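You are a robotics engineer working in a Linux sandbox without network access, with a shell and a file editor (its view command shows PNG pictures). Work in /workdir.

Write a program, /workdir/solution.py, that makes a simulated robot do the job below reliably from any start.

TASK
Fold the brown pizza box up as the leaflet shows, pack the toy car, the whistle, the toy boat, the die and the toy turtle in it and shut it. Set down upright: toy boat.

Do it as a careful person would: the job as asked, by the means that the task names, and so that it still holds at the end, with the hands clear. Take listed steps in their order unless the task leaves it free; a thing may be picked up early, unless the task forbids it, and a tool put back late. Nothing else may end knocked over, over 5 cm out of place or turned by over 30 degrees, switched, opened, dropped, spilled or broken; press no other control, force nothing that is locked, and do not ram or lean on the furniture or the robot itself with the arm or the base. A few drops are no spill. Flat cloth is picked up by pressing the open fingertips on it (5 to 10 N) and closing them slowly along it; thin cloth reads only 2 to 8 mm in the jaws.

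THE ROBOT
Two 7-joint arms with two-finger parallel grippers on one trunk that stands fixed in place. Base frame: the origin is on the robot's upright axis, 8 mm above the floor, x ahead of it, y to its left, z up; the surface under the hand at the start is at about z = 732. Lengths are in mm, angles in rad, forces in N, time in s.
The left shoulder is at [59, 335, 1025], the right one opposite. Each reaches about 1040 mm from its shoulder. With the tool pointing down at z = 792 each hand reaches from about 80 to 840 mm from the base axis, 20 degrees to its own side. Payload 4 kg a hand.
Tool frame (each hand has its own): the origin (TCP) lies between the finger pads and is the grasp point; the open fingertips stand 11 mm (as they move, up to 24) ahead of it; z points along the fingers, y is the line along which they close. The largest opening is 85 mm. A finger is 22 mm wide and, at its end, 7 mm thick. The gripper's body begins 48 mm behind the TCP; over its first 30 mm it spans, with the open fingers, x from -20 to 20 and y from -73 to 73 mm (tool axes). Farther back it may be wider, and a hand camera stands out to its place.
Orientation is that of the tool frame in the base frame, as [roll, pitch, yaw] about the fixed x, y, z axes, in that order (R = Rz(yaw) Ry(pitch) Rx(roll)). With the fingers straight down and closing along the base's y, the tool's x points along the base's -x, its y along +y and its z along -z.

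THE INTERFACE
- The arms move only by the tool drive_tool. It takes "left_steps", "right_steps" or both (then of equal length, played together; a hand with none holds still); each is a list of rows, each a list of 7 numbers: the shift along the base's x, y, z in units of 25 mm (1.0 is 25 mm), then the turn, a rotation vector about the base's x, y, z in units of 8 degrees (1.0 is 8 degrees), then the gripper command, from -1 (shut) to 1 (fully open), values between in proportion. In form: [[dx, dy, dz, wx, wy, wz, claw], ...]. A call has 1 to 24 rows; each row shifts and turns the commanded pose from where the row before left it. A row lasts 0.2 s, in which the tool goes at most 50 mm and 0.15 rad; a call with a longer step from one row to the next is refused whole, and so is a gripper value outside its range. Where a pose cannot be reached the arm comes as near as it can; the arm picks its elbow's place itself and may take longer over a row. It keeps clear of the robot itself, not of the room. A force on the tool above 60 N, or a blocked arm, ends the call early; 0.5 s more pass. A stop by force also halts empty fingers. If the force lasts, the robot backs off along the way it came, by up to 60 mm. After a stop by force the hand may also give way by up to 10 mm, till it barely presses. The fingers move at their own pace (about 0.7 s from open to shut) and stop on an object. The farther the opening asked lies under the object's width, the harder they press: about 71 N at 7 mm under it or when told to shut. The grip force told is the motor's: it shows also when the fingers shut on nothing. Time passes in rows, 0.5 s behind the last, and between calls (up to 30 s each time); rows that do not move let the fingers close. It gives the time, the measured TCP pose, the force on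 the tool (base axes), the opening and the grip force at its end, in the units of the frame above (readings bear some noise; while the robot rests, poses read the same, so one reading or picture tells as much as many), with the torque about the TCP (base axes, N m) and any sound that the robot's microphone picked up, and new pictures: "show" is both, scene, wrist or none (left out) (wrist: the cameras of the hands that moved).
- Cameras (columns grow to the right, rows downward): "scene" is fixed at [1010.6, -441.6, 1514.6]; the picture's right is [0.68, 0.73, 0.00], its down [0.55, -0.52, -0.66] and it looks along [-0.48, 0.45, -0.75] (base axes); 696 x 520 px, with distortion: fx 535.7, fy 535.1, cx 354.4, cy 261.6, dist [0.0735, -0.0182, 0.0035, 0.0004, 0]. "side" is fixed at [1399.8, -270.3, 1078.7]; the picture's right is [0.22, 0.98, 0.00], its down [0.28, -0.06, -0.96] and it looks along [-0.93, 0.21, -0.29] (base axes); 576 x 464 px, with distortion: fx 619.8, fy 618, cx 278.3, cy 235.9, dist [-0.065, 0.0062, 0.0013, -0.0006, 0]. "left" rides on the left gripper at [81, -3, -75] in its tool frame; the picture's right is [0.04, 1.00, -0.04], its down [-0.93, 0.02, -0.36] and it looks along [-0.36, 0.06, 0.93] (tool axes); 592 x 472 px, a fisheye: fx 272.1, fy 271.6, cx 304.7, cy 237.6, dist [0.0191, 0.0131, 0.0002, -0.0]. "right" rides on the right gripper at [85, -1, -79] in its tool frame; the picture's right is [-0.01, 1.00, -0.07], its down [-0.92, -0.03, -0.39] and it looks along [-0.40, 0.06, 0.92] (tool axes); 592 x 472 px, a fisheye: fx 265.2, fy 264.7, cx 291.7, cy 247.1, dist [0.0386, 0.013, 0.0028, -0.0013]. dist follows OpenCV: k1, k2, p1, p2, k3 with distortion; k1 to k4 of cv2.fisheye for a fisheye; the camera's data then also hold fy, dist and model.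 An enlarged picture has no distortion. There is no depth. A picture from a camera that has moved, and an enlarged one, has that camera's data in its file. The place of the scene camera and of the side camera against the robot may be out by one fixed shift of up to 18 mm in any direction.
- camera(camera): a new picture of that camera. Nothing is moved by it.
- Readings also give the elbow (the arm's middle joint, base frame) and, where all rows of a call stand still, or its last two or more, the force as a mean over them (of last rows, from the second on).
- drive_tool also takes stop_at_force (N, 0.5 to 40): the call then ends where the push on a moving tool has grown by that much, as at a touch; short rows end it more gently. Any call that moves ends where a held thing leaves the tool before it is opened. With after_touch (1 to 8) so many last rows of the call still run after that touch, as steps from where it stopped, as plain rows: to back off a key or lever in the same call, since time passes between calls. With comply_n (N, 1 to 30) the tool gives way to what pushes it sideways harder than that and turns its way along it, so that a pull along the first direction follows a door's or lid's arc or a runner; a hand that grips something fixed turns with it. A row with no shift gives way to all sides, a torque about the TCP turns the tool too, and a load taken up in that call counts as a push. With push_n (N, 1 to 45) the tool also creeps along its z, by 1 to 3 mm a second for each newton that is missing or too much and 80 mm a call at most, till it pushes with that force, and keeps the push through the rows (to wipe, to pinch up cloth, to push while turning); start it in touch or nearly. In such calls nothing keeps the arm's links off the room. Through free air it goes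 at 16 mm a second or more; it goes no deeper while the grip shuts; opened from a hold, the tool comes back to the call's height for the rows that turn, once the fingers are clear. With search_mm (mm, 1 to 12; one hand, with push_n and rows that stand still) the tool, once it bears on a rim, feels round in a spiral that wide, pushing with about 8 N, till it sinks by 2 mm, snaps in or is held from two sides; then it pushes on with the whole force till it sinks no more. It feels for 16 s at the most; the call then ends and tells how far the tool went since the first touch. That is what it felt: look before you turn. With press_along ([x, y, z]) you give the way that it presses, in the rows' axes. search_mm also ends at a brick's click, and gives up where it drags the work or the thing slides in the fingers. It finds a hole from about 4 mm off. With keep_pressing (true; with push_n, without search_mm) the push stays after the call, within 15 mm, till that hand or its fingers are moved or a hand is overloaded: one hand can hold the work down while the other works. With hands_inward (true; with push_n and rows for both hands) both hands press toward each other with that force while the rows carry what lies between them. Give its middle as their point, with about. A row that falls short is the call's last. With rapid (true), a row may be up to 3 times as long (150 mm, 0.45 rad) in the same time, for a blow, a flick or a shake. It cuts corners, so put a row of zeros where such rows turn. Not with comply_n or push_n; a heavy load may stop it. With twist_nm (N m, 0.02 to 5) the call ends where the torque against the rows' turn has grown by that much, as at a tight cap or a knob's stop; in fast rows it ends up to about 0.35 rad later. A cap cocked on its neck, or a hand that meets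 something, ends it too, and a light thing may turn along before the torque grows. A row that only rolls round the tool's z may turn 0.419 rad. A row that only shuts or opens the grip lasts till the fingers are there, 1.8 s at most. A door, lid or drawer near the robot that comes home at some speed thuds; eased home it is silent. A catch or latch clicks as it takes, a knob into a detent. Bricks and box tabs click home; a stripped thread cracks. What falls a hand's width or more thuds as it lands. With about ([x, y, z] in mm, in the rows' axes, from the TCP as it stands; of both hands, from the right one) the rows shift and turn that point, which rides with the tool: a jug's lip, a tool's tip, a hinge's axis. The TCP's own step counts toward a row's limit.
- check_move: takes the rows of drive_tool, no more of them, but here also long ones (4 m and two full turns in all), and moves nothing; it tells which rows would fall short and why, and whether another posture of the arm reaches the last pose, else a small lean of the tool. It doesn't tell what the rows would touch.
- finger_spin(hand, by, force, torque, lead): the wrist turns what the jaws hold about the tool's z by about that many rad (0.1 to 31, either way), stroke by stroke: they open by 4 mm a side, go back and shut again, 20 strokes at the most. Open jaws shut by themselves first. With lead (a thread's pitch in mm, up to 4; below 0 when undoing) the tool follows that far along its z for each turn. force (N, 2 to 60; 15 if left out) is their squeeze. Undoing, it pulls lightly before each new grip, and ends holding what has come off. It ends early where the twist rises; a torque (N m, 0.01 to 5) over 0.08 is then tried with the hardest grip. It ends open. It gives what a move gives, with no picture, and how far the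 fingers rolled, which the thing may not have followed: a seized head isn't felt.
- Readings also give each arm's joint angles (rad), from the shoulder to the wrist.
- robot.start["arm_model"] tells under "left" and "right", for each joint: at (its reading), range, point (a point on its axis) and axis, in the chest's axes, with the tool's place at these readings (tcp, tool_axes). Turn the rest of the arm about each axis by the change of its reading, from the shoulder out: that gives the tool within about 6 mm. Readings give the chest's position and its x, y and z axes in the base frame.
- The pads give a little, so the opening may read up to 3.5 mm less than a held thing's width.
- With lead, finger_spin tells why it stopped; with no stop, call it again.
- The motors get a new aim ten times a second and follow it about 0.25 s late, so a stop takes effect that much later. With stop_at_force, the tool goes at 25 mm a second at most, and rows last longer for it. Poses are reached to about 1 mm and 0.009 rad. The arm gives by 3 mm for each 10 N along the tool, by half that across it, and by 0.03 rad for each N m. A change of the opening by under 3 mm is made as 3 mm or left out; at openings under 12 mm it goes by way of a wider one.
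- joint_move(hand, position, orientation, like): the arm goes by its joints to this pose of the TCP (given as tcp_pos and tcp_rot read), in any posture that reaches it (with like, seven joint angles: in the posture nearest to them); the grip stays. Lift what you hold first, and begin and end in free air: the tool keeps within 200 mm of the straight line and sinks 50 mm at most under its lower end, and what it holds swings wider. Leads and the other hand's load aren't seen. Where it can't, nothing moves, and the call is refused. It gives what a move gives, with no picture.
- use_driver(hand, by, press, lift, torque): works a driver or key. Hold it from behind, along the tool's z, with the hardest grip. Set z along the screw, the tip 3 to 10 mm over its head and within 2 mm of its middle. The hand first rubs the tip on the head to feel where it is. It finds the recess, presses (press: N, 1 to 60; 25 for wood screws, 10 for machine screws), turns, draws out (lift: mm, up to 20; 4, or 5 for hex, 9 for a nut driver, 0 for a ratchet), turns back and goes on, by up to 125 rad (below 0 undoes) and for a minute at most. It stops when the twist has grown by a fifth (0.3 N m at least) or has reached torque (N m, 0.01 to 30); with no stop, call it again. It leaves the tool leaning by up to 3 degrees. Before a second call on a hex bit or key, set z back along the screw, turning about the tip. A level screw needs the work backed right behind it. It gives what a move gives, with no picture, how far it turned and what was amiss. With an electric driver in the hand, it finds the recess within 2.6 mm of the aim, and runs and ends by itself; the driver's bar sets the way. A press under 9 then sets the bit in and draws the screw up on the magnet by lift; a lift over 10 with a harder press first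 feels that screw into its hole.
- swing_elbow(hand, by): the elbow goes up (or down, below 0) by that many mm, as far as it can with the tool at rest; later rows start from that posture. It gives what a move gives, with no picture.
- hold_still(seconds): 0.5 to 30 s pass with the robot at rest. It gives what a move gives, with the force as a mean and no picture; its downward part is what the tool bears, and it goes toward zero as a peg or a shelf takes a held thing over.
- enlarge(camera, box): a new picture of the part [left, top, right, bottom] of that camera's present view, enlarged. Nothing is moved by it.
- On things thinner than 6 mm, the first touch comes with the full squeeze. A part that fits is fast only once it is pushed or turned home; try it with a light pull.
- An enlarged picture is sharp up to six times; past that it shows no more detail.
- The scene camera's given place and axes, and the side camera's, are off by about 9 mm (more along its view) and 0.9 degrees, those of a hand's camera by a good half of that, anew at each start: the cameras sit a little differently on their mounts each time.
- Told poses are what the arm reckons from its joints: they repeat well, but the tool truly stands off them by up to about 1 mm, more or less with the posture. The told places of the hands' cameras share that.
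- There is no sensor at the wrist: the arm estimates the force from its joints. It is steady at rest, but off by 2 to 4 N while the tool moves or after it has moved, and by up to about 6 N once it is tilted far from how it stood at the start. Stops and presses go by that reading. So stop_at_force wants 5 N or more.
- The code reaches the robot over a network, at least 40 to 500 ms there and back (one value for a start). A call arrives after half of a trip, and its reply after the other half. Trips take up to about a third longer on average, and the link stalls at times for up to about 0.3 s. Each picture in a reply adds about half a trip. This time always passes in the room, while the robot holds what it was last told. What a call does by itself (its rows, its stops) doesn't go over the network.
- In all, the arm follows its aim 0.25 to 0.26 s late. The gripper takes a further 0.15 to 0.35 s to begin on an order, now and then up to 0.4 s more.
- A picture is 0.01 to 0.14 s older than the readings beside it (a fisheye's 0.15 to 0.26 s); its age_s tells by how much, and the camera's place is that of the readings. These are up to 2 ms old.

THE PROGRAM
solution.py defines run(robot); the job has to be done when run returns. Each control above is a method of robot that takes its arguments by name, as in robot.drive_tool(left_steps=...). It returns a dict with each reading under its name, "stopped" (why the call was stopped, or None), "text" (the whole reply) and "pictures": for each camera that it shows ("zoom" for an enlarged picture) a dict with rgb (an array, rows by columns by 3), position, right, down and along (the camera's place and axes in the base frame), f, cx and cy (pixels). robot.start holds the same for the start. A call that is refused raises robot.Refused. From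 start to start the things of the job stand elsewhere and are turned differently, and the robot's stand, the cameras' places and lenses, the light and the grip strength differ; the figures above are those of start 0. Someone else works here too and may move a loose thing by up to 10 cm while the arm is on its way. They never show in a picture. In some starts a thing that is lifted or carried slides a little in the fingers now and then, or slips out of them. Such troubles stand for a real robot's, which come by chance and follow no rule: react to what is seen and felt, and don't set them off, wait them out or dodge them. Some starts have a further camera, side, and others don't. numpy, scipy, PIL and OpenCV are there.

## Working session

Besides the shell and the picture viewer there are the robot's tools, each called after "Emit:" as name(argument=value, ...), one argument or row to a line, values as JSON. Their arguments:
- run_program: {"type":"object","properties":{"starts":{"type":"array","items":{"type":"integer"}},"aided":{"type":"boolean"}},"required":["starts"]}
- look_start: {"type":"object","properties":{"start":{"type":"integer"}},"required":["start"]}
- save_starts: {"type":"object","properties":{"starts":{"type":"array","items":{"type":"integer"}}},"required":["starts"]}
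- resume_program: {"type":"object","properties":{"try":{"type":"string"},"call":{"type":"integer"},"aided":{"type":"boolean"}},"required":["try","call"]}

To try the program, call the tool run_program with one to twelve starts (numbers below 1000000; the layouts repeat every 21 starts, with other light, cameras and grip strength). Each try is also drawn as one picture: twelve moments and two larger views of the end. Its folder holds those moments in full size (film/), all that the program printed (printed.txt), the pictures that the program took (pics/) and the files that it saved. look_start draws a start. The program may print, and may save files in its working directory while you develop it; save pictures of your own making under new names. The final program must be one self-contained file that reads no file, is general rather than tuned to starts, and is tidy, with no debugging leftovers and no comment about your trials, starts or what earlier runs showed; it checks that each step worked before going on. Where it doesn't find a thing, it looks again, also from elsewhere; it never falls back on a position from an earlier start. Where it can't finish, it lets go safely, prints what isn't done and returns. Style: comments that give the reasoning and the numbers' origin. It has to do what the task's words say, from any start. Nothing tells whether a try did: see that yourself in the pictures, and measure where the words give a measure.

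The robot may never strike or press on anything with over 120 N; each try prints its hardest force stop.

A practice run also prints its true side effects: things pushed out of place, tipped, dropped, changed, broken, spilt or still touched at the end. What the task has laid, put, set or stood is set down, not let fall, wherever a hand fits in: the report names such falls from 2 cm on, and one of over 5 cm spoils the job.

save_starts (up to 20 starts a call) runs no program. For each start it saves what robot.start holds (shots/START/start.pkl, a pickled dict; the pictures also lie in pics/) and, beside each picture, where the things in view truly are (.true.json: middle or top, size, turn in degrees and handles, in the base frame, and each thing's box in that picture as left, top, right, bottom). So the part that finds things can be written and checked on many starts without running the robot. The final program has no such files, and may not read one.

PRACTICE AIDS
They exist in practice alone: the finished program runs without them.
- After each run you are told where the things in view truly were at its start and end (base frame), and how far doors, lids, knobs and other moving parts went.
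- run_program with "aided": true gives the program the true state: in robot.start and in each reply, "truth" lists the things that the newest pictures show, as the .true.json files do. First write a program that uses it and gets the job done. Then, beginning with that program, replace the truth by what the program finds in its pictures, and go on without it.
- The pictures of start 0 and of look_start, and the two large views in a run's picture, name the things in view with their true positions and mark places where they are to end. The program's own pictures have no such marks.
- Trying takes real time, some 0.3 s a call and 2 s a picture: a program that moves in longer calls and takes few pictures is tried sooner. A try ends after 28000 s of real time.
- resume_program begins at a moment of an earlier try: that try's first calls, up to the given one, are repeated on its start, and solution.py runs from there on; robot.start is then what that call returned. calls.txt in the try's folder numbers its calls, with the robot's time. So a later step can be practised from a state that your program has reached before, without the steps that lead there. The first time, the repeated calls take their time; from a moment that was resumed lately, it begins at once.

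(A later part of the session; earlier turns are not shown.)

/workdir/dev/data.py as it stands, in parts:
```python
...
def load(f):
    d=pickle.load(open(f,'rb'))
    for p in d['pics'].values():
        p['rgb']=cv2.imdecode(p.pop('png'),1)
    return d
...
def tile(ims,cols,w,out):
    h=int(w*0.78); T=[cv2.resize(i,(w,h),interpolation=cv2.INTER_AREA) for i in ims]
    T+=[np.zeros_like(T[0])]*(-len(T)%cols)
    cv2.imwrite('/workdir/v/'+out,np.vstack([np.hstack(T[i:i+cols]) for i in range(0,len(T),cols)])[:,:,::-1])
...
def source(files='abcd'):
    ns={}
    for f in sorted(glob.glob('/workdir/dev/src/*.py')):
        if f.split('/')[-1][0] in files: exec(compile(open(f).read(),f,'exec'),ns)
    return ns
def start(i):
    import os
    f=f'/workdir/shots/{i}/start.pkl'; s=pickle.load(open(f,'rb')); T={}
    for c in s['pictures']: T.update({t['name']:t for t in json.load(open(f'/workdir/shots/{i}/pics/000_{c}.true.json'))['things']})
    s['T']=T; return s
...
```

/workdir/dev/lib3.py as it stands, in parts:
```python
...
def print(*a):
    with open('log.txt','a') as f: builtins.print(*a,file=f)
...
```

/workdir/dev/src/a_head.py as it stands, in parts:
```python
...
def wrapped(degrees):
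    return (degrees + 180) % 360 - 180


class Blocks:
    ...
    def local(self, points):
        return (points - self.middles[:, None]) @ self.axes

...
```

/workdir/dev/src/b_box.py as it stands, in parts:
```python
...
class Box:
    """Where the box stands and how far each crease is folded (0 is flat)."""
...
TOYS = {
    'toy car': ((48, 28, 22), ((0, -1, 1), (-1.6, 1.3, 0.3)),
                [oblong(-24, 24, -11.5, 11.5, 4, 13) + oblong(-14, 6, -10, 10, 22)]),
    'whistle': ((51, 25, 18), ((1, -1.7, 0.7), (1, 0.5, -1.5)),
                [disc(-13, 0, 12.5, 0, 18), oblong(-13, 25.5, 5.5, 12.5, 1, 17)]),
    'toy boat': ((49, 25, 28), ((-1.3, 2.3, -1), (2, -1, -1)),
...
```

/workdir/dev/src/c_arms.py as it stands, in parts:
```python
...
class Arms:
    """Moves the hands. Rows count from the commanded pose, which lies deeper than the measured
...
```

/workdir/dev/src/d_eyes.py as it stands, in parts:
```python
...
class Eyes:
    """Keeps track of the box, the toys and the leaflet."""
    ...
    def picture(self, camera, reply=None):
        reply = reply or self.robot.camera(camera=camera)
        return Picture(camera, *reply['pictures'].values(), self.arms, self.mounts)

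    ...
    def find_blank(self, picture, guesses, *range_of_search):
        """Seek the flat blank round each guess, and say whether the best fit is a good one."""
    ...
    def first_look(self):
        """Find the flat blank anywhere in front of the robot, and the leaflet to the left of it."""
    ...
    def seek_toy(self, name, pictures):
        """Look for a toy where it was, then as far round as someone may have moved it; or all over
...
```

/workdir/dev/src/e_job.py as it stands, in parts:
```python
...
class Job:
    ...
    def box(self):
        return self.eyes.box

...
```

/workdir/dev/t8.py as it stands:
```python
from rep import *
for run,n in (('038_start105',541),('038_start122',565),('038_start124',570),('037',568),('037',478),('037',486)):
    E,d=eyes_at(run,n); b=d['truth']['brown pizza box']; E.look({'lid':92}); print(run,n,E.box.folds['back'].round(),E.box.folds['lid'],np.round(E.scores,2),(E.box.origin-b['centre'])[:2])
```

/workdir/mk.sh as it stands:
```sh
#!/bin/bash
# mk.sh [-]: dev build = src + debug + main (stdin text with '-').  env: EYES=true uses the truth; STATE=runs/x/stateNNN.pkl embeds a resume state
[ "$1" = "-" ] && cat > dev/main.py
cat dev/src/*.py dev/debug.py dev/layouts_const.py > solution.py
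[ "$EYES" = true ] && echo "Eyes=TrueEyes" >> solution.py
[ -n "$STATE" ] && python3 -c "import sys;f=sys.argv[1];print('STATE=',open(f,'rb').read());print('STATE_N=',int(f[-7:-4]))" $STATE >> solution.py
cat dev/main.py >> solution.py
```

```bash
cd /workdir && export OMP_NUM_THREADS=1 && sed -i "s/E.box.folds\['back'\].round()/round(E.box.folds['back'])/" dev/t8.py && (cd dev && time python3 t8.py); cat dev/rep.py; cat dev/debug.py | head -150
```

```text
038_start105 541 88 92 [0.6] [-1.9  0.5]
038_start122 565 88 92 [0.7] [-1.1  0.6]
038_start124 570 88 92 [0.7] [-0.   0.6]
037 568 88 92 [0.6] [-1.2  0.5]
037 478 44 20 [0.5 0.5] [-1.7  0.1]
037 486 44 22 [0.5] [-1.4  0.5]
"""replay helper: E,d=eyes_at(run,n)"""
from data import *
import sys,time,os
ns=source(); globals().update(ns)
TRUE={'front wall':'front','wall top':'rim','inner wall':'inner','back wall':'back','lid':'lid','lid flap':'flap'}
for _w,_s in (('right',1),('left',-1)):
    for _n in ('side','front ear','back ear','lid wing'): TRUE[_w+' '+_n]=(_n.replace('lid ',''),_s)
def short(k): return k[:2] if isinstance(k,str) else ''.join(w[0] for w in k[0].split())+'+-'[k[1]<0]
class R(Stub):
    def camera(s,camera): return dict(pictures={camera:s.pics[camera]})
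    def enlarge(s,camera,box): return dict(pictures={'zoom':s.pics['scene']})
    def hold_still(s,seconds): return s.reading
ST=start(0)
def eyes_of(d):
    r=R(dict(ST,**d['reading'])); r.start['arm_model']=ST['arm_model']; r.pics,r.reading=d['pics'],d['reading']; arms=Arms(r); E=Eyes(r,arms)
    E.mounts=d['mounts']; E.box=Box(d['origin'],d['yaw'],d['folds']); E.toys={n:Toy(n,*v) for n,v in d['toys'].items()}; E.leaflet_foot=d['foot']
    E.whole_scene=Picture('scene',ST['pictures']['scene'],arms,E.mounts); return E
def eyes_at(run,n):
    d=load(glob.glob(f'/workdir/runs/{run}*/look{n:03d}.pkl')[0]); return eyes_of(d),d


# ======================= DEV ONLY =======================
import builtins, sys, pickle, traceback, time
np.set_printoptions(precision=1, suppress=True, linewidth=200)
def log(*a):
    with open('log.txt','a') as f: builtins.print(*a,file=f)
TRUE={'front wall':'front','wall top':'rim','inner wall':'inner','back wall':'back','lid':'lid','lid flap':'flap'}
for _w,_s in (('right',1),('left',-1)):
    for _n in ('side','front ear','back ear','lid wing'): TRUE[_w+' '+_n]=(_n.replace('lid ',''),_s)
def short(k): return k[:2] if isinstance(k,str) else ''.join(w[0] for w in k[0].split())+'+-'[k[1]<0]
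def truth(r):
    t=r.get('truth') or []
    if isinstance(t,dict): t=t['things']
    return {x['name'].replace('brown pizza box ',''):x for x in t}
def angles(r):
    T=truth(r); b=T.get('brown pizza box')
    return (f"box{[round(v) for v in b['centre']]} {b['yaw']:.0f} t{b['tilt']} " if b else '')+' '.join(f"{short(k)}={T[n]['now']:.0f}" for n,k in TRUE.items() if n in T and abs(T[n]['now'])>0.6)
def caller():
    f=sys._getframe(2)
    names=[]
    while f:
        if isinstance(f.f_locals.get('self'),Job) and f.f_code.co_name!='fold' and not f.f_code.co_name.startswith(('start','<','repeat','approach','done')): names.append(f.f_code.co_name)
        f=f.f_back
    return '<'.join(names[:2])
_take=Arms.take
def take(s,reply):
    _take(s,reply)
    extra=[l for l in reply['text'].split('\n') if l and not l.startswith(('left_','right_','chest','clock','left joints','right joints','truth','stops so far','hardest press'))]
    if extra: log('   !',' | '.join(extra)[:260])
Arms.take=take
_play=Arms.play
def play(s,hand,rows,*a,**k):
    try: return _play(s,hand,rows,*a,**k)
    finally:
        B=JOB.eyes.box
        if B is not None: log(f"  [{s.robot.n}] {caller()}",hand[0],B.local(s.tip(hand)),'err',(s.tip(hand)-s.pose(hand)[0])@B.axes,'F',s.force(hand)@B.axes,'oF',(s.force(OTHER[hand])@B.axes).round(),'g',s.opening(hand),s.joints(hand) if s.robot.fake else angles(s.reading))
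        if any(n in caller() for n in SNAP): zoom(JOB.eyes)
Arms.play=play
_prepare=Arms.prepare
def parts(s,hand,q,rows,things):
    ch=s.chains[hand]; oth=s.balls(OTHER[hand]); W={}
    def put(n,v,i):
        if v<W.get(n,(20,))[0]: W[n]=(round(v),i)
    for i,(p,R,g) in enumerate(rows):
        if q is None:
            re_=np.linalg.norm(p-WRIST*R[:,2]-ch.shoulder); b=p+HAND_BALLS[:,:3]@R.T
            put('far',735-re_,i); put('near',re_-243,i); d=s.leaflet.distance(b)-HAND_BALLS[:,3]; put('leaf%d'%d.argmin(),d.min(),i)
            if things: put('fing',2.5*things.distance(p+finger_points(g)@R.T).min(),i); d=things.distance(b)-HAND_BALLS[:,3]; d[:2]=99; put('ball%d'%d.argmin(),2.5*d.min(),i)
        else:
            q,m=ch.step(q,p,R); b=ch.balls(q); j=np.minimum(q-ch.limits[:,0],ch.limits[:,1]-q).argmin()+1; put('j%d'%j,m,i)
            if m<-30: break
            d=np.linalg.norm(b[:,None]-oth,axis=2)-RADII-RADII[:,None]; put('oth%d/%d'%np.unravel_index(d.argmin(),d.shape),d.min(),i)
            d=s.leaflet.distance(b)-RADII; put('leaf%d'%d.argmin(),d.min(),i); put('elb',(b[-1,2]-1050)/4,i)
    return min([v[0] for v in W.values()]+[20]),' '.join(f'{n}={v[0]}@{v[1]}' for n,v in sorted(W.items(),key=lambda x:x[1])[:3])+f' /{len(rows)}'
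def why(s,hand,routes,things,touching=True,carrying=False):
    ch=s.chains[hand]; q=s.joints(hand); sw=[[]]+list(filter(None,(ch.swing(q,j) for j in (0,.4,-.4,.8,-.8)))); out=[]
    for i,legs in enumerate(routes):
        first,*rest=itertools.chain(*legs); work=rows_along(first,[first]+rest,60 if touching else 15,.25); m,t=parts(s,hand,None,work,None if touching else things)
        if m<-20: out.append((m,f'why {i} work {t}')); continue
        best=(-999,'')
        for rows,_,_ in s.travels(hand,first,things,carrying):
            m2,t2=parts(s,hand,None,rows,things); m3,t3=max(parts(s,hand,([q]+w)[-1],rows+work,None) for w in sw)
            out.append((min(m,m2,m3)-(100 if 'j7=-' in t3 else 0)+m3/1000,f'why {i} work {t} travel {t2} arm {t3}'))
    for m,t in sorted(out,reverse=True)[:2]: log('      ',t)
def prepare(s,hand,routes,*a,**k):
    t=time.process_time(); routes,copy=itertools.tee(routes)
    try: r=_prepare(s,hand,routes,*a,**k)
    except Failed as e:
        log('   plan FAILED',caller(),hand,e)
        if 'clear way' in str(e): why(s,hand,list(copy),*a,**k)
        raise
    log('   plan',caller(),hand,'score %.0f rank %d rows %d swing %d'%s.score,'cpu %.1f'%(time.process_time()-t)); return r
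Arms.prepare=prepare
class Counted:
    def __init__(s,r): s.r=r; s.n=0; s.start=r.start; s.Refused=r.Refused; s.fake=type(r).__name__=='Fake'
    def __getattr__(s,name):
        f=getattr(s.r,name)
        def g(**k): s.n+=1; return f(**k)
        return g
def zoom(E): return E.close_up(E.box(0,60,30),290)
def trace(e): return ' > '.join(f'{f.name}:{f.lineno}' for f in traceback.extract_tb(e.__traceback__) if f.name not in('prepare','start','play','repeat'))
FIRST=0; SEEN={}; PICS={}
_picture=Eyes.picture
def picture(s,camera,reply=None):
    reply=reply or s.robot.camera(camera=camera); SEEN.update(truth(reply)); p=dict(*reply['pictures'].values()); p['png']=cv2.imencode('.png',p.pop('rgb'))[1]; PICS[camera]=p
    return _picture(s,camera,reply)
Eyes.picture=picture
def watched(name,tag,report):
    f=getattr(Eyes,name)
    def g(s,*a):
        SEEN.clear(); PICS.clear(); before=s.box and dict(origin=s.box.origin.copy(),yaw=s.box.yaw,folds=dict(s.box.folds),toys={n:(t.foot,t.yaw) for n,t in s.toys.items()},mounts=dict(s.mounts),foot=s.leaflet_foot); r='FAILED'; t=time.process_time()
        try: r=f(s,*a); return r
        finally:
            if PICS: pickle.dump(dict(tag=tag,args=[list(x) if x is TOYS else x for x in a],pics=PICS,truth=SEEN,reading={k:v for k,v in s.arms.reading.items() if k not in('pictures','truth')},**(before or {})),open(f'look{s.robot.n:03d}.pkl','wb'))
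            log(tag.upper(),s.robot.n,'%.0fs'%s.arms.reading['clock'],'cpu%.0f'%(time.process_time()-t),report(s,r,*a) if s.box else '', r if isinstance(r,str) else '')
            if s.calibrated: save_state()
    setattr(Eyes,name,g)
def box_report(s,r,expect=()):
    B=s.box; o=f"{B.origin} {wrapped(B.yaw):.1f} ag{np.round(np.array(getattr(s,'scores',0))*100)}"; b=SEEN.get('brown pizza box'); T={k:SEEN[n]['now'] for n,k in TRUE.items() if n in SEEN}
    if b: o+=f" err{(B.origin-b['centre'])[:2]} {wrapped(B.yaw-b['yaw']):.1f}"
    if isinstance(expect,(dict,tuple)): o+=''.join(f" {short(k)}={B.folds[k]:.0f}"+(f"/{T[k]:.0f}" if k in T else '') for k in PANELS if k in expect or k=='back' and B.folds[k])
    return o
def toy_report(s,r,names=TOYS):
    o=''
    for n in names:
        if n in s.toys:
            t=s.toys[n]; o+=f" {n[-4:]}{t.foot[:2].round()} {t.yaw:.0f}"; m=90 if n=='die' else 180
            if n in SEEN: o+=f" err{(t.foot-SEEN[n]['centre'])[:2].round()} {(t.yaw-SEEN[n]['yaw']+m/2)%m-m/2:.0f} t{SEEN[n]['tilt']}"
    return o+(f' s{s.scores:.2f}' if np.ndim(s.scores)==0 else '')+(f' MISSING {r}' if r else '')
for _n,_t,_r in (('first_look','first',box_report),('keep_view','view',box_report),('calibrate','cal',lambda s,r,*a:box_report(s,r,0)+toy_report(s,0)),('look','look',box_report),('find_toys','toys',toy_report),('funnel','funnel',lambda s,r:r)): watched(_n,_t,_r)
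class TrueEyes(Eyes):
    """for the kinematic stand-in only"""
    def first_look(s):
        T=truth(s.robot.start); b=T['brown pizza box']; s.box=Box([*b['centre'][:2],b['foot_top_z'][0]],b['yaw'])
        key=min(LAYOUTS,key=lambda k:np.hypot(k[0]-b['centre'][0],k[1]-b['centre'][1])); L=dict(LAYOUTS[key]); L.update(T)
        l=L['box leaflet']; s.leaflet_foot=vec(*l['centre'][:2],s.box.origin[2])-96*turn(Z,l['yaw'])[:,1]; s.leaflet=leaflet_block(s.leaflet_foot,l['yaw'])
        for n in TOYS: s.toys[n]=Toy(n,vec(*L[n]['centre'][:2],s.box.origin[2]),L[n]['yaw'])
    def keep_view(s,hand): pass
    def calibrate(s,table=None): s.calibrated=bool(table)
    def look(s,expect={}): s.box.folds.update(expect)
    def find_toys(s,names): return [n for n in names if n not in s.toys]
    def funnel(s): return vec(0,0,24)
def save_state():
    E=JOB.eyes; d={k:v for k,v in vars(E).items() if k not in('robot','arms','box','toys','views','last','whole_scene')}; W=E.whole_scene
    pickle.dump(dict(eyes=d,scene=({k:v for k,v in W.data.items() if k!='rgb'},W.robot.shape),box=(E.box.origin,E.box.yaw,E.box.folds),toys={n:(t.foot,t.yaw) for n,t in E.toys.items()},told=JOB.arms.told,model=MODEL,holds=JOB.holds,place=JOB.place and JOB.place.origin,clicks=JOB.arms.clicks),open(f'state{JOB.arms.robot.n:03d}.pkl','wb'))
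SNAP=()
_init=Job.__init__
def init(s,robot):
    global JOB; JOB=s; _init(s,robot)
Job.__init__=init
def resumed(robot):
    st=pickle.loads(STATE); robot.start['arm_model']=st['model']; robot.n=STATE_N
    global MODEL; MODEL=st['model']
    J=Job(robot); vars(J.eyes).update(st['eyes']); J.eyes.box=Box(*st['box']); J.eyes.toys={n:Toy(n,*v) for n,v in st['toys'].items()}
    J.eyes.whole_scene=Picture('scene',dict(st['scene'][0],rgb=np.zeros((*st['scene'][1],3),np.uint8)),J.arms,J.eyes.mounts); J.holds=st['holds']; J.arms.clicks=st['clicks']
    if st['place'] is not None: J.place=Box(st['place'],90)
    J.arms.told=st['told']; J.arms.leaflet=Blocks([J.eyes.leaflet]); return J
main=_run=run
def go_on(J,first):
    global FIRST,Job; FIRST=first; cls=Job; cls.__new__=lambda *a:J; cls.__init__=lambda *a:None; _run(J.arms.robot)
def run(robot):
    global MODEL; MODEL=robot.start.get('arm_model'); robot=Counted(robot)
    try: main(robot)
    except Failed as e:
        if robot.fake: raise
        log('STUCK',e,' > '.join(f'{f.name}:{f.lineno}' for f in traceback.extract_tb(e.__traceback__))); zoom(JOB.eyes)
def stepwise():
    _f=Arms.follow
    def follow(s,hand,way,step=40,**how):
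real	0m25.979s
user	0m25.891s
sys	0m0.108s
```

```bash
cd /workdir && cat dev/data.py; cat dev/fake.py | head -150; ls dev; ls shots | tail -45 | tr '\n' ' '
```

```text
import pickle,glob,cv2,numpy as np
def load(f):
    d=pickle.load(open(f,'rb'))
    for p in d['pics'].values():
        p['rgb']=cv2.imdecode(p.pop('png'),1)
    return d
def looks(run,tag=None):
    for f in sorted(glob.glob(f'/workdir/runs/{run}/look*.pkl')):
        d=load(f); d['n']=int(f[-7:-4])
        if tag is None or d['tag']==tag: yield d
def tile(ims,cols,w,out):
    h=int(w*0.78); T=[cv2.resize(i,(w,h),interpolation=cv2.INTER_AREA) for i in ims]
    T+=[np.zeros_like(T[0])]*(-len(T)%cols)
    cv2.imwrite('/workdir/v/'+out,np.vstack([np.hstack(T[i:i+cols]) for i in range(0,len(T),cols)])[:,:,::-1])
import json
def source(files='abcd'):
    ns={}
    for f in sorted(glob.glob('/workdir/dev/src/*.py')):
        if f.split('/')[-1][0] in files: exec(compile(open(f).read(),f,'exec'),ns)
    return ns
def start(i):
    import os
    f=f'/workdir/shots/{i}/start.pkl'; s=pickle.load(open(f,'rb')); T={}
    for c in s['pictures']: T.update({t['name']:t for t in json.load(open(f'/workdir/shots/{i}/pics/000_{c}.true.json'))['things']})
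    s['T']=T; return s
class Stub:
    def __init__(s,st): s.start=st
np.set_printoptions(precision=1,suppress=True,linewidth=200)
def overlay(P,box=None,ns=None):
    im=P.data['rgb'].copy(); cv2.drawContours(im,cv2.findContours(P.robot,cv2.RETR_LIST,cv2.CHAIN_APPROX_NONE)[0],-1,(0,255,255),1)
    if box is not None:
        v=P.shows(box)
        for u in P.project(ns['box_edges'](box.frames(),P.eye)[0][v]): cv2.circle(im,tuple((u*8).round().astype(int).tolist()),8,(0,0,255),-1,cv2.LINE_AA,3)
    return im
"""kinematic stand-in: python3 dev/fake.py [-v] starts...  runs solution.py without physics"""
import sys,pickle,runpy,os,traceback,copy,numpy as np
from scipy.spatial.transform import Rotation as Rot
sys.path.insert(0,'/workdir/dev')
import lib3
class Fake:
    class Refused(Exception): pass
    def __init__(s,i):
        import json
        s.start=pickle.load(open(f'/workdir/shots/{i}/start.pkl','rb')); T={}
        for j,c in [(j,c) for j in ((i+21)%42,i) for c in ('scene','side','left','right')]:
            f=f'/workdir/shots/{j}/pics/000_{c}.true.json'
            if os.path.exists(f): T.update({t['name']:t for t in json.load(open(f))['things']})
        T.setdefault('box leaflet',dict(name='box leaflet',centre=[600,165,870],yaw=0))
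        s.start['truth']=list(T.values()); s.d=dict(s.start); s.calls=0; s.held=0
        s.ch={h:lib3.Chain(s.start['arm_model'][h],s.d['chest position'],s.d['chest axes']) for h in lib3.HANDS}
    def reply(s,t,text=''):
        s.calls+=1; s.d.update(clock=s.d['clock']+t+0.3,text=text,stopped=None); return dict(s.d)
    def drive_tool(s,left_steps=None,right_steps=None,**kw):
        text=''
        for h,rows in (('left',left_steps),('right',right_steps)):
            if not rows: continue
            n=len(rows); assert n<=24
            p=np.array(s.d[h+'_tcp_pos']); R=lib3.rpy(s.d[h+'_tcp_rot']); q=np.array(s.d[h+'_joint angles'])
            for r in np.array(rows):
                assert np.linalg.norm(r[:3])<=2.0001 and np.linalg.norm(r[3:6])*np.radians(8)<=0.1501,r
                p=p+25*r[:3]; R=Rot.from_rotvec(r[3:6]*np.radians(8)).as_matrix()@R
                q,m=s.ch[h].step(q,p,R)
                if m<0: text='out of reach'
            s.d.update({h+'_tcp_pos':p.tolist(),h+'_tcp_rot':Rot.from_matrix(R).as_euler('xyz').tolist(),h+'_joint angles':q.tolist(),h+'_opening':(r[6]+1)*42.5 or s.held})
            if r[6]>-1: s.held=0
        for h in lib3.HANDS: s.d[h+'_contact_force']=[0,0,30]
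        r=s.reply(0.2*n+0.5,text)
        if kw.get('stop_at_force',99)<10: r['stopped']='force'
        return r
    def joint_move(s,hand,position,orientation,like):
        s.d[hand+'_joint angles']=like; return s.reply(0.7)
    def hold_still(s,seconds): return s.reply(seconds)
    def camera(s,camera): return s.reply(0)
    def enlarge(s,camera,box): return s.reply(0)
def one(i):
    os.makedirs(f'/tmp/fake{i}',exist_ok=True); os.chdir(f'/tmp/fake{i}'); open('log.txt','w').close(); r=Fake(i); err='ok'
    try:
        ns={'print':lambda *a:open('log.txt','a').write('why STOPPED\n')}; exec(compile(open('/workdir/solution.py').read(),'solution.py','exec'),ns)
        def pinch(self,hand,lo,hi,what):
            w=self.arms.opening(hand)-20; self.arms.grip(hand,0)
            self.arms.clicks+=2
            if hi>30: self.arms.reading[hand+'_opening']=r.held=w
        ns['Job'].pinch=pinch; ns['run'](r)
    except Exception as e:
        tb=traceback.extract_tb(e.__traceback__); err=repr(e)+' '+' > '.join(f'{f.name}:{f.lineno}' for f in tb[3:] if f.name not in('prepare','start','play'))
    L=[l.strip() for l in open('log.txt') if ' plan' in l]; err+=''.join(['\n    '+l.strip() for l in open('log.txt') if l.strip().startswith(('RETRY','why'))][:3])
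    import re
    low=[' '.join(l.split()[1:5]).replace(' score','') for l in L if 'FAILED' in l or float(re.search(r'score (\S+)',l).group(1))<9]
    cpu=sum(float(l.split()[-1]) for l in L if 'cpu' in l)
    return f"{i} {r.d['clock']:.0f}s {r.calls} calls cpu {cpu:.0f} {err} | {'; '.join(low)}"+('\n'+'\n'.join(L) if '-v' in sys.argv else '')
if __name__=='__main__':
    from multiprocessing import Pool
    S=[int(a) for a in sys.argv[1:] if a[0]!='-'] or range(21)
    with Pool(2) as p:
        for t in p.imap(one,S): print(t,flush=True)
data.py
debug.py
ed.py
fake.py
kin.py
layouts.py
layouts_const.py
lib0.py
lib1.py
lib2.py
lib3.py
main.py
main_029.py
ortho.py
plot_layouts.py
rep.py
src
steps1.py
steps2.py
steps3.py
steps4.py
summ.py
t1.py
t2.py
t3.py
t4.py
t5.py
t6.py
t7.py
t8.py
1032 1033 1034 1035 1036 1037 1038 1039 11 12 13 14 15 16 17 18 19 2 20 21 22 23 24 25 26 27 28 29 3 30 31 32 33 34 35 36 37 38 39 4 5 6 7 8 9 
```

```bash
cd /workdir && export OMP_NUM_THREADS=1 && EYES=true ./mk.sh && time python3 dev/fake.py 2>&1 | cut -c1-220; ./mk.sh
```

```text
0 604s 251 calls cpu 4 ok
    RETRY pack_toy ('die',) it did not come out right | FAILED carry<pack_toy right the
1 582s 246 calls cpu 4 ok | carry<pack_toy right 7
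2 598s 248 calls cpu 5 ok | 
3 584s 236 calls cpu 3 ok | 
4 578s 237 calls cpu 3 ok | 
5 587s 244 calls cpu 4 ok | pinch_wing<square_wing right 8; carry<pack_toy right 8
6 592s 241 calls cpu 4 ok | carry<pack_toy left 7
7 596s 248 calls cpu 4 ok | 
8 600s 250 calls cpu 4 ok | carry<pack_toy right 8
9 575s 239 calls cpu 4 ok | carry<pack_toy right 8
10 626s 268 calls cpu 6 ok
    RETRY pack_toy ('toy turtle',) it did not come out right | pinch_wing<square_wing right 8; FAILED carry<pack_toy right the
11 592s 249 calls cpu 4 ok | 
12 610s 252 calls cpu 5 ok | 
13 581s 241 calls cpu 4 ok | take_toy<pack_toy right 8
14 604s 246 calls cpu 5 ok | 
15 580s 239 calls cpu 4 ok | 
16 578s 239 calls cpu 3 ok | 
17 594s 248 calls cpu 7 ok | carry<pack_toy right 7; take_toy<pack_toy right 8; take_toy<pack_toy right 8
18 591s 239 calls cpu 4 ok | 
19 593s 250 calls cpu 5 ok | carry<pack_toy right 2
20 590s 247 calls cpu 4 ok | carry<pack_toy right 8
real	1m5.106s
user	2m7.126s
sys	0m0.312s
```

```bash
cd /workdir/dev && export OMP_NUM_THREADS=1 && cat > t9.py <<'E'
from data import *
import sys
ns=source(); globals().update(ns)
class R(Stub):
    def camera(s,camera): return dict(pictures={camera:s.start['pictures'][camera]})
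def one(i):
    cv2.setNumThreads(1)
    st=start(i); r=R(st); E=Eyes(r,Arms(r)); T=st['T']; b=T['brown pizza box']
    try: E.first_look()
    except Failed as e: return f'{i} FAILED {e}'
    l=T.get('box leaflet')
    o=f"{i} err{(E.box.origin-[*b['centre'][:2],b['foot_top_z'][0]]).round()} {wrapped(E.box.yaw-b['yaw']):.1f}"
    if l: o+=f" leaf{(E.leaflet[0]-l['centre']).round()} {wrapped(E.leaflet_yaw-l['yaw']):.0f}"
    return o
if __name__=='__main__':
    from multiprocessing import Pool
    with Pool(2) as p:
        for t in p.imap(one,range(int(sys.argv[1]),int(sys.argv[2]))): print(t,flush=True)
E
time python3 t9.py 1000 1040; python3 - <<'E'
from data import *
ims=[start(i)['pictures']['scene']['rgb'] for i in range(1000,1040)]
tile(ims,8,240,'s1000.png')
E
```

```text
1000 err[-13.   2.  -5.] 0.0 leaf[-15. -11.  -5.] -1
1001 err[  4.  17. -14.] 0.1 leaf[ -4.  -7. -14.] 0
1002 err[ 5. 10. -1.] -0.6 leaf[  1. -15.  -2.] 1
1003 err[ -1. -15.  -1.] 0.6 leaf[ -4. -26.  -1.] 0
1004 err[ -5. -26.  -4.] 0.0 leaf[-14. -26.  -5.] 2
1005 err[21.  9. 13.] -1.7 leaf[18.  4. 12.] 1
1006 err[-7.  1.  4.] 0.1 leaf[-7. -1.  4.] 1
1007 err[ -0.  -1. -12.] -0.4 leaf[-19.   1. -13.] 2
1008 err[-3.  1.  6.] -0.3 leaf[-1. -8.  5.] 2
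1009 err[-17.  -6. -21.] 1.0 leaf[ 11. -11. -21.] -3
1010 err[ 9. -1. -4.] -0.1 leaf[  5. -15.  -4.] -4
1011 err[ 8. -4. -8.] -0.0 leaf[  4. -23.  -7.] -3
1012 err[-10. -11.   2.] 0.9 leaf[-14. -30.   2.] 1
1013 err[-14.  10.  -3.] -0.0 leaf[ 7. -6. -3.] -2
1014 err[-8.  2.  1.] 0.5 leaf[ -8. -17.   2.] -2
1015 err[-14. -17.   2.] 0.8 leaf[-10. -23.   2.] 0
1016 err[18. -7.  6.] -0.1 leaf[  7. -11.   7.] -2
1017 err[ -4.   8. -15.] -0.8 leaf[ -0. -11. -16.] 0
1018 err[4. 7. 2.] -0.7 leaf[ 2. -6.  2.] 1
1019 err[ 8. 14. -3.] -0.0 leaf[ 2. -8. -3.] -2
1020 err[15. -1. -6.] -0.2 leaf[  9. -18.  -6.] -2
1021 err[ 13. -13.   4.] 0.6 leaf[-6. -9.  5.] -1
1022 err[ -6.   0. -13.] -0.7 leaf[-51.   9. -13.] 3
1023 err[-6. -3.  9.] -0.1 leaf[-10. -12.   8.] 1
1024 err[  2.  -3. -10.] -0.5 leaf[ -2. -30. -11.] 0
1025 err[23.  8. -0.] -1.0 leaf[ 8. -7. -0.] -4
1026 err[  1.  -4. -19.] -0.1 leaf[ -8.  -9. -19.] -5
1027 err[-22.   6. -11.] 0.7 leaf[-43.   4. -11.] 4
1028 err[  5.   3. -19.] -0.2 leaf[ -8. -11. -19.] -1
1029 err[ -5. -13. -14.] 0.8 leaf[  2. -21. -14.] -1
1030 err[  2. -13.  -6.] 0.8 leaf[ -7. -17.  -7.] 0
1031 err[-3.  2. -5.] 0.2 leaf[ -1. -13.  -5.] 2
1032 err[  7.   2. -10.] -0.0 leaf[ 19.  -2. -10.] -3
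1033 err[-9. -5.  1.] 0.7 leaf[ -8. -25.   1.] -2
1034 err[-12.   5.  -7.] -0.6 leaf[  4. -11.  -7.] 1
1035 err[-0.  7. -3.] 0.4 leaf[ -0. -11.  -2.] -2
1036 err[-5. -3. -2.] 0.4 leaf[ -1. -24.  -2.] 0
1037 err[-3. 18. -0.] 0.1 leaf[ 2. -2.  1.] -2
1038 err[17.  6. 16.] -0.3 leaf[ 5.  3. 16.] 0
1039 err[ 2.  5. -3.] -0.0 leaf[ 5. -8. -3.] -2
real	0m47.217s
user	1m31.563s
sys	0m0.629s
```

View /workdir/v/s1000.png

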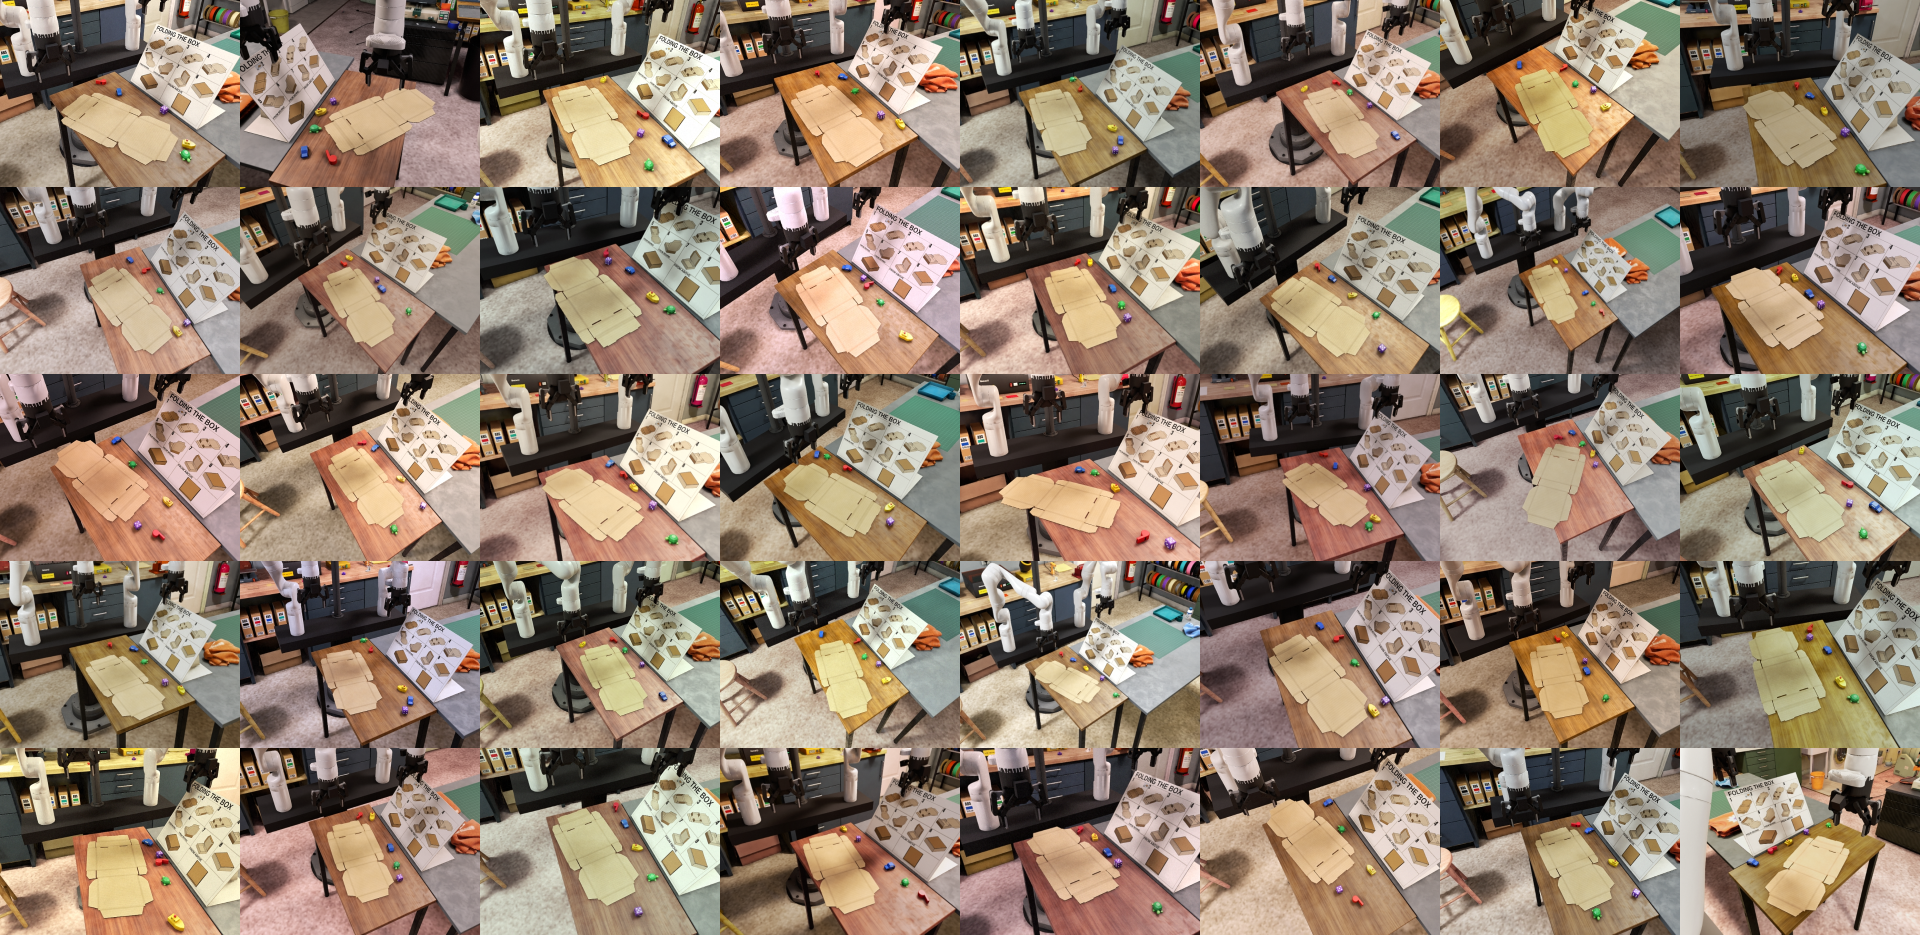

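```bash
cd /workdir/dev && export OMP_NUM_THREADS=1 && cat > t10.py <<'E'
from data import *
import sys
ns=source(); globals().update(ns)
class R(Stub):
    def camera(s,camera): return dict(pictures={camera:s.start['pictures'][camera]})
def one(i):
    cv2.setNumThreads(1)
    st=start(i); r=R(st); E=Eyes(r,Arms(r)); T=st['T']; b=T['brown pizza box']
    E.first_look()
    o=f'{i}'
    for cam in ('scene','right'):
        P=E.picture(cam)
        if cam!='scene':
            if not E.find_blank(P,[Box(E.box.origin+z*Z,E.box.yaw) for z in range(-30,31,15)],48,8,range(-4,5,2)): o+=' | noblank'; continue
        B=Box([*b['centre'][:2],b['foot_top_z'][0]],b['yaw']); E.toys={}; o+=' |'
        vis={t['name'] for t in json.load(open(f'/workdir/shots/{i}/pics/000_{cam}.true.json'))['things']}
        for n in TOYS:
            ok=E.seek_toy(n,[P])
            if n not in vis: o+=f' ({E.scores*100:.0f})'; continue
            e=np.linalg.norm((E.box.local(E.toys[n].foot)-B.local(np.array(T[n]['centre'])))[:2]) if ok else 0
            o+=f" {E.scores*100:.0f}"+(f'[{n[-4:]} e{e:.0f}]' if e>10 or not ok else '')
    return o
if __name__=='__main__':
    from multiprocessing import Pool
    with Pool(2) as p:
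        for t in p.imap(one,range(int(sys.argv[1]),int(sys.argv[2]))): print(t,flush=True)
E
time python3 t10.py 1000 1040
```

```text
1000 | 89 86 82 79 87 | 75 77 89[boat e11] 70 0[rtle e0]
1001 | 84 86 86 93 83 | 77 81 84 90 86
1002 | 90 86 83 90 82 | 83 80 9[boat e0] 91 0[rtle e0]
1003 | 87 87 84 91 84 | 88 80 83 90 83
1004 | 91 89 84 92 73 | 0[ car e0] 89 30[boat e0] 49[die e0] 83
1005 | 73 87 88 88 89 | 0[ car e0] 63 93 81 85
1006 | 88 84 83 91 85 | 91 73 45[boat e0] 82 86
1007 | 82 91 86 80 85 | 80 85 89 54 0[rtle e0]
1008 | 82 89 88 89 86 | 83 87 89 0[die e0] 80
1009 | 90 87 82 89 76 | 91 58 83 89 0[rtle e0]
1010 | 78 83 82 77 86 | 78 85 85 90 89
1011 | 89 80 76 83 81 | 85 83 74[boat e11] 81 87
1012 | 87 89 75 93 88 | 87 89 78 0[die e0] 85
1013 | 83 84 91 92 82 | 78 78 88 88 83
1014 | 81 81 78 86 82 | 0[ car e0] 84 88 87 0[rtle e0]
1015 | 84 90 84 91 86 | 81 81 84 89 83
1016 | 84 81 88 90 82 | 93 18[stle e0] 88 88 81
1017 | 86 83 91 72 85 | 85 64 89 0[die e0] 83
1018 | 81 89 89 86 86 | 86 75 87 0[die e0] 85
1019 | 91 85 83 91 84 | 91 85 92 91 85
1020 | 81 89 87 80 85 | 79 73 88 0[die e0] 85
1021 | 88 85 91 72 89 | 79 81 25[boat e0] 73[die e11] 67
1022 | 78 72 88 92 87 | 81 79 86 91 85
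1023 | 90 84 86 89 84 | 0[ car e0] 81 90 0[die e0] 83
1024 | 88 89 87 90 85 | 91 81 14[boat e0] 0[die e0] 84
1025 | 91 88 87 93 78 | 0[ car e0] 88 21[boat e0] 83 83
1026 | 83 88 88 89 88 | 80 81 93 86 85
1027 | 86 84 73 89 86 | 88 81 25[boat e0] 78 84
1028 | 82 83 84 81 83 | 69 83 88 80 0[rtle e0]
1029 | 81 89 89 87 85 | 78 84 32[boat e0] 0[die e0] 83
1030 | 91 89 72 90 80 | 90 87 75 90 11[rtle e0]
1031 | 80 91 71 91 86 | 82 90 82 69 88
1032 | 88 85 78 83 83 | 92 86 83[boat e10] 83 0[rtle e0]
1033 | 89 88 74 91 87 | 90 87 77 0[die e0] 85
1034 | 84 81 92 92 86 | 79 73 90 88 11[rtle e0]
1035 | 81 59 89 87 78 | 85 40[stle e0] 37[boat e0] 61 83
1036 | 85 86 89 91 83 | 81 84 91 91 89
1037 | 86 82 86 91 83 | 82 16[stle e0] 86 0[die e0] 83
1038 | 87 80 89 91 90 | 90 85 87 89 0[rtle e0]
1039 | 84 82 83 81 86 | 80[ car e10] 78 84 83 0[rtle e0]
real	2m33.523s
user	4m47.586s
sys	0m6.779s
```

```bash
cd /workdir && ./mk.sh && tail -3 solution.py | cut -c1-100 && cat dev/summ.py lg.sh
```

```text
        return r
    Arms.follow=follow
LAYOUTS={(591.0, -122.0): {'toy car': {'centre': [408.0, 23.0], 'yaw': -171.0}, 'whistle': {'centre'
"""summ.py run...: only what is off in the logs"""
import sys,re,glob,numpy as np
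for pat in sys.argv[1:]:
  for f in sorted(glob.glob(f'/workdir/runs/{pat}*/log.txt')):
    print('==',f.split('/')[-2]); ag=[]; sc=[]; folds=[]
    for l in open(f):
        l=re.sub(r' +',' ',l.rstrip()).replace('[ ','['); show=False
        if l.startswith('LOOK'):
            a=max(map(float,re.search(r'ag\[([^]]*)\]',l).group(1).split())); ag.append(a)
            m=re.search(r'err\[([^]]*)\] (\S+)',l)
            show=a<42 or 'FAILED' in l or m and (np.hypot(*map(float,m.group(1).split()))>3 or abs(float(m.group(2)))>1.5)
            for n,a,b in re.findall(r' (\S+)=(-?\d+)(?:/(-?\d+))?',l):
                if n!='ba': folds.append(f'{n}={a}'+('/'+b if b else ''))
                elif b and abs(int(a)-int(b))>6: show=True
        elif l.startswith(('TOYS','CAL')):
            m=re.search(r' s(\d\.\d+)',l)
            if m: sc.append(float(m.group(1)))
            bad=[x[0] for x in re.findall(r'((\w+)\[[^]]*\] \S+ err\[([^]]*)\] (\S+) t(\S+))',l) if np.hypot(*map(float,x[2].split()))>4 or abs(float(x[3]))>12 or x[4]!='0']
            if bad or 'MISSING' in l or m and sc[-1]<0.6: print(' '.join(l.split()[:2]),*bad,l[m.start():] if m else '')
        elif l.startswith(('RETRY','STUCK')) or 'FAILED' in l or l.startswith(' !') and 'click, click' not in l and 'as much as was asked' not in l: show=True
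        if show: print(l[:190])
    print('  least ag',min(ag,default=0),'toy',min(sc,default=0),' '.join(folds))
#!/bin/bash
# lg.sh run [from] [to]: the log between two call numbers, shortened
awk -v a=${2:-0} -v b=${3:-99999} '{ if (match($0,/^  \[[0-9]+\]/)) n=substr($0,4,RLENGTH-4)+0; else if ($0 ~ /^[A-Z]+ [0-9]+ /) n=$2+0; if (n>=a && n<=b) print }' runs/$1*/log.txt | grep -v "   plan [a-z]" | sed -E -e 's/ (s|fe|be)[+-]=(8[89]|9[01])//g' -e 's/ +/ /g' -e 's/\[ /[/g' -e 's/oF \[[^]]*\] //' | cut -c1-${W:-200}
```

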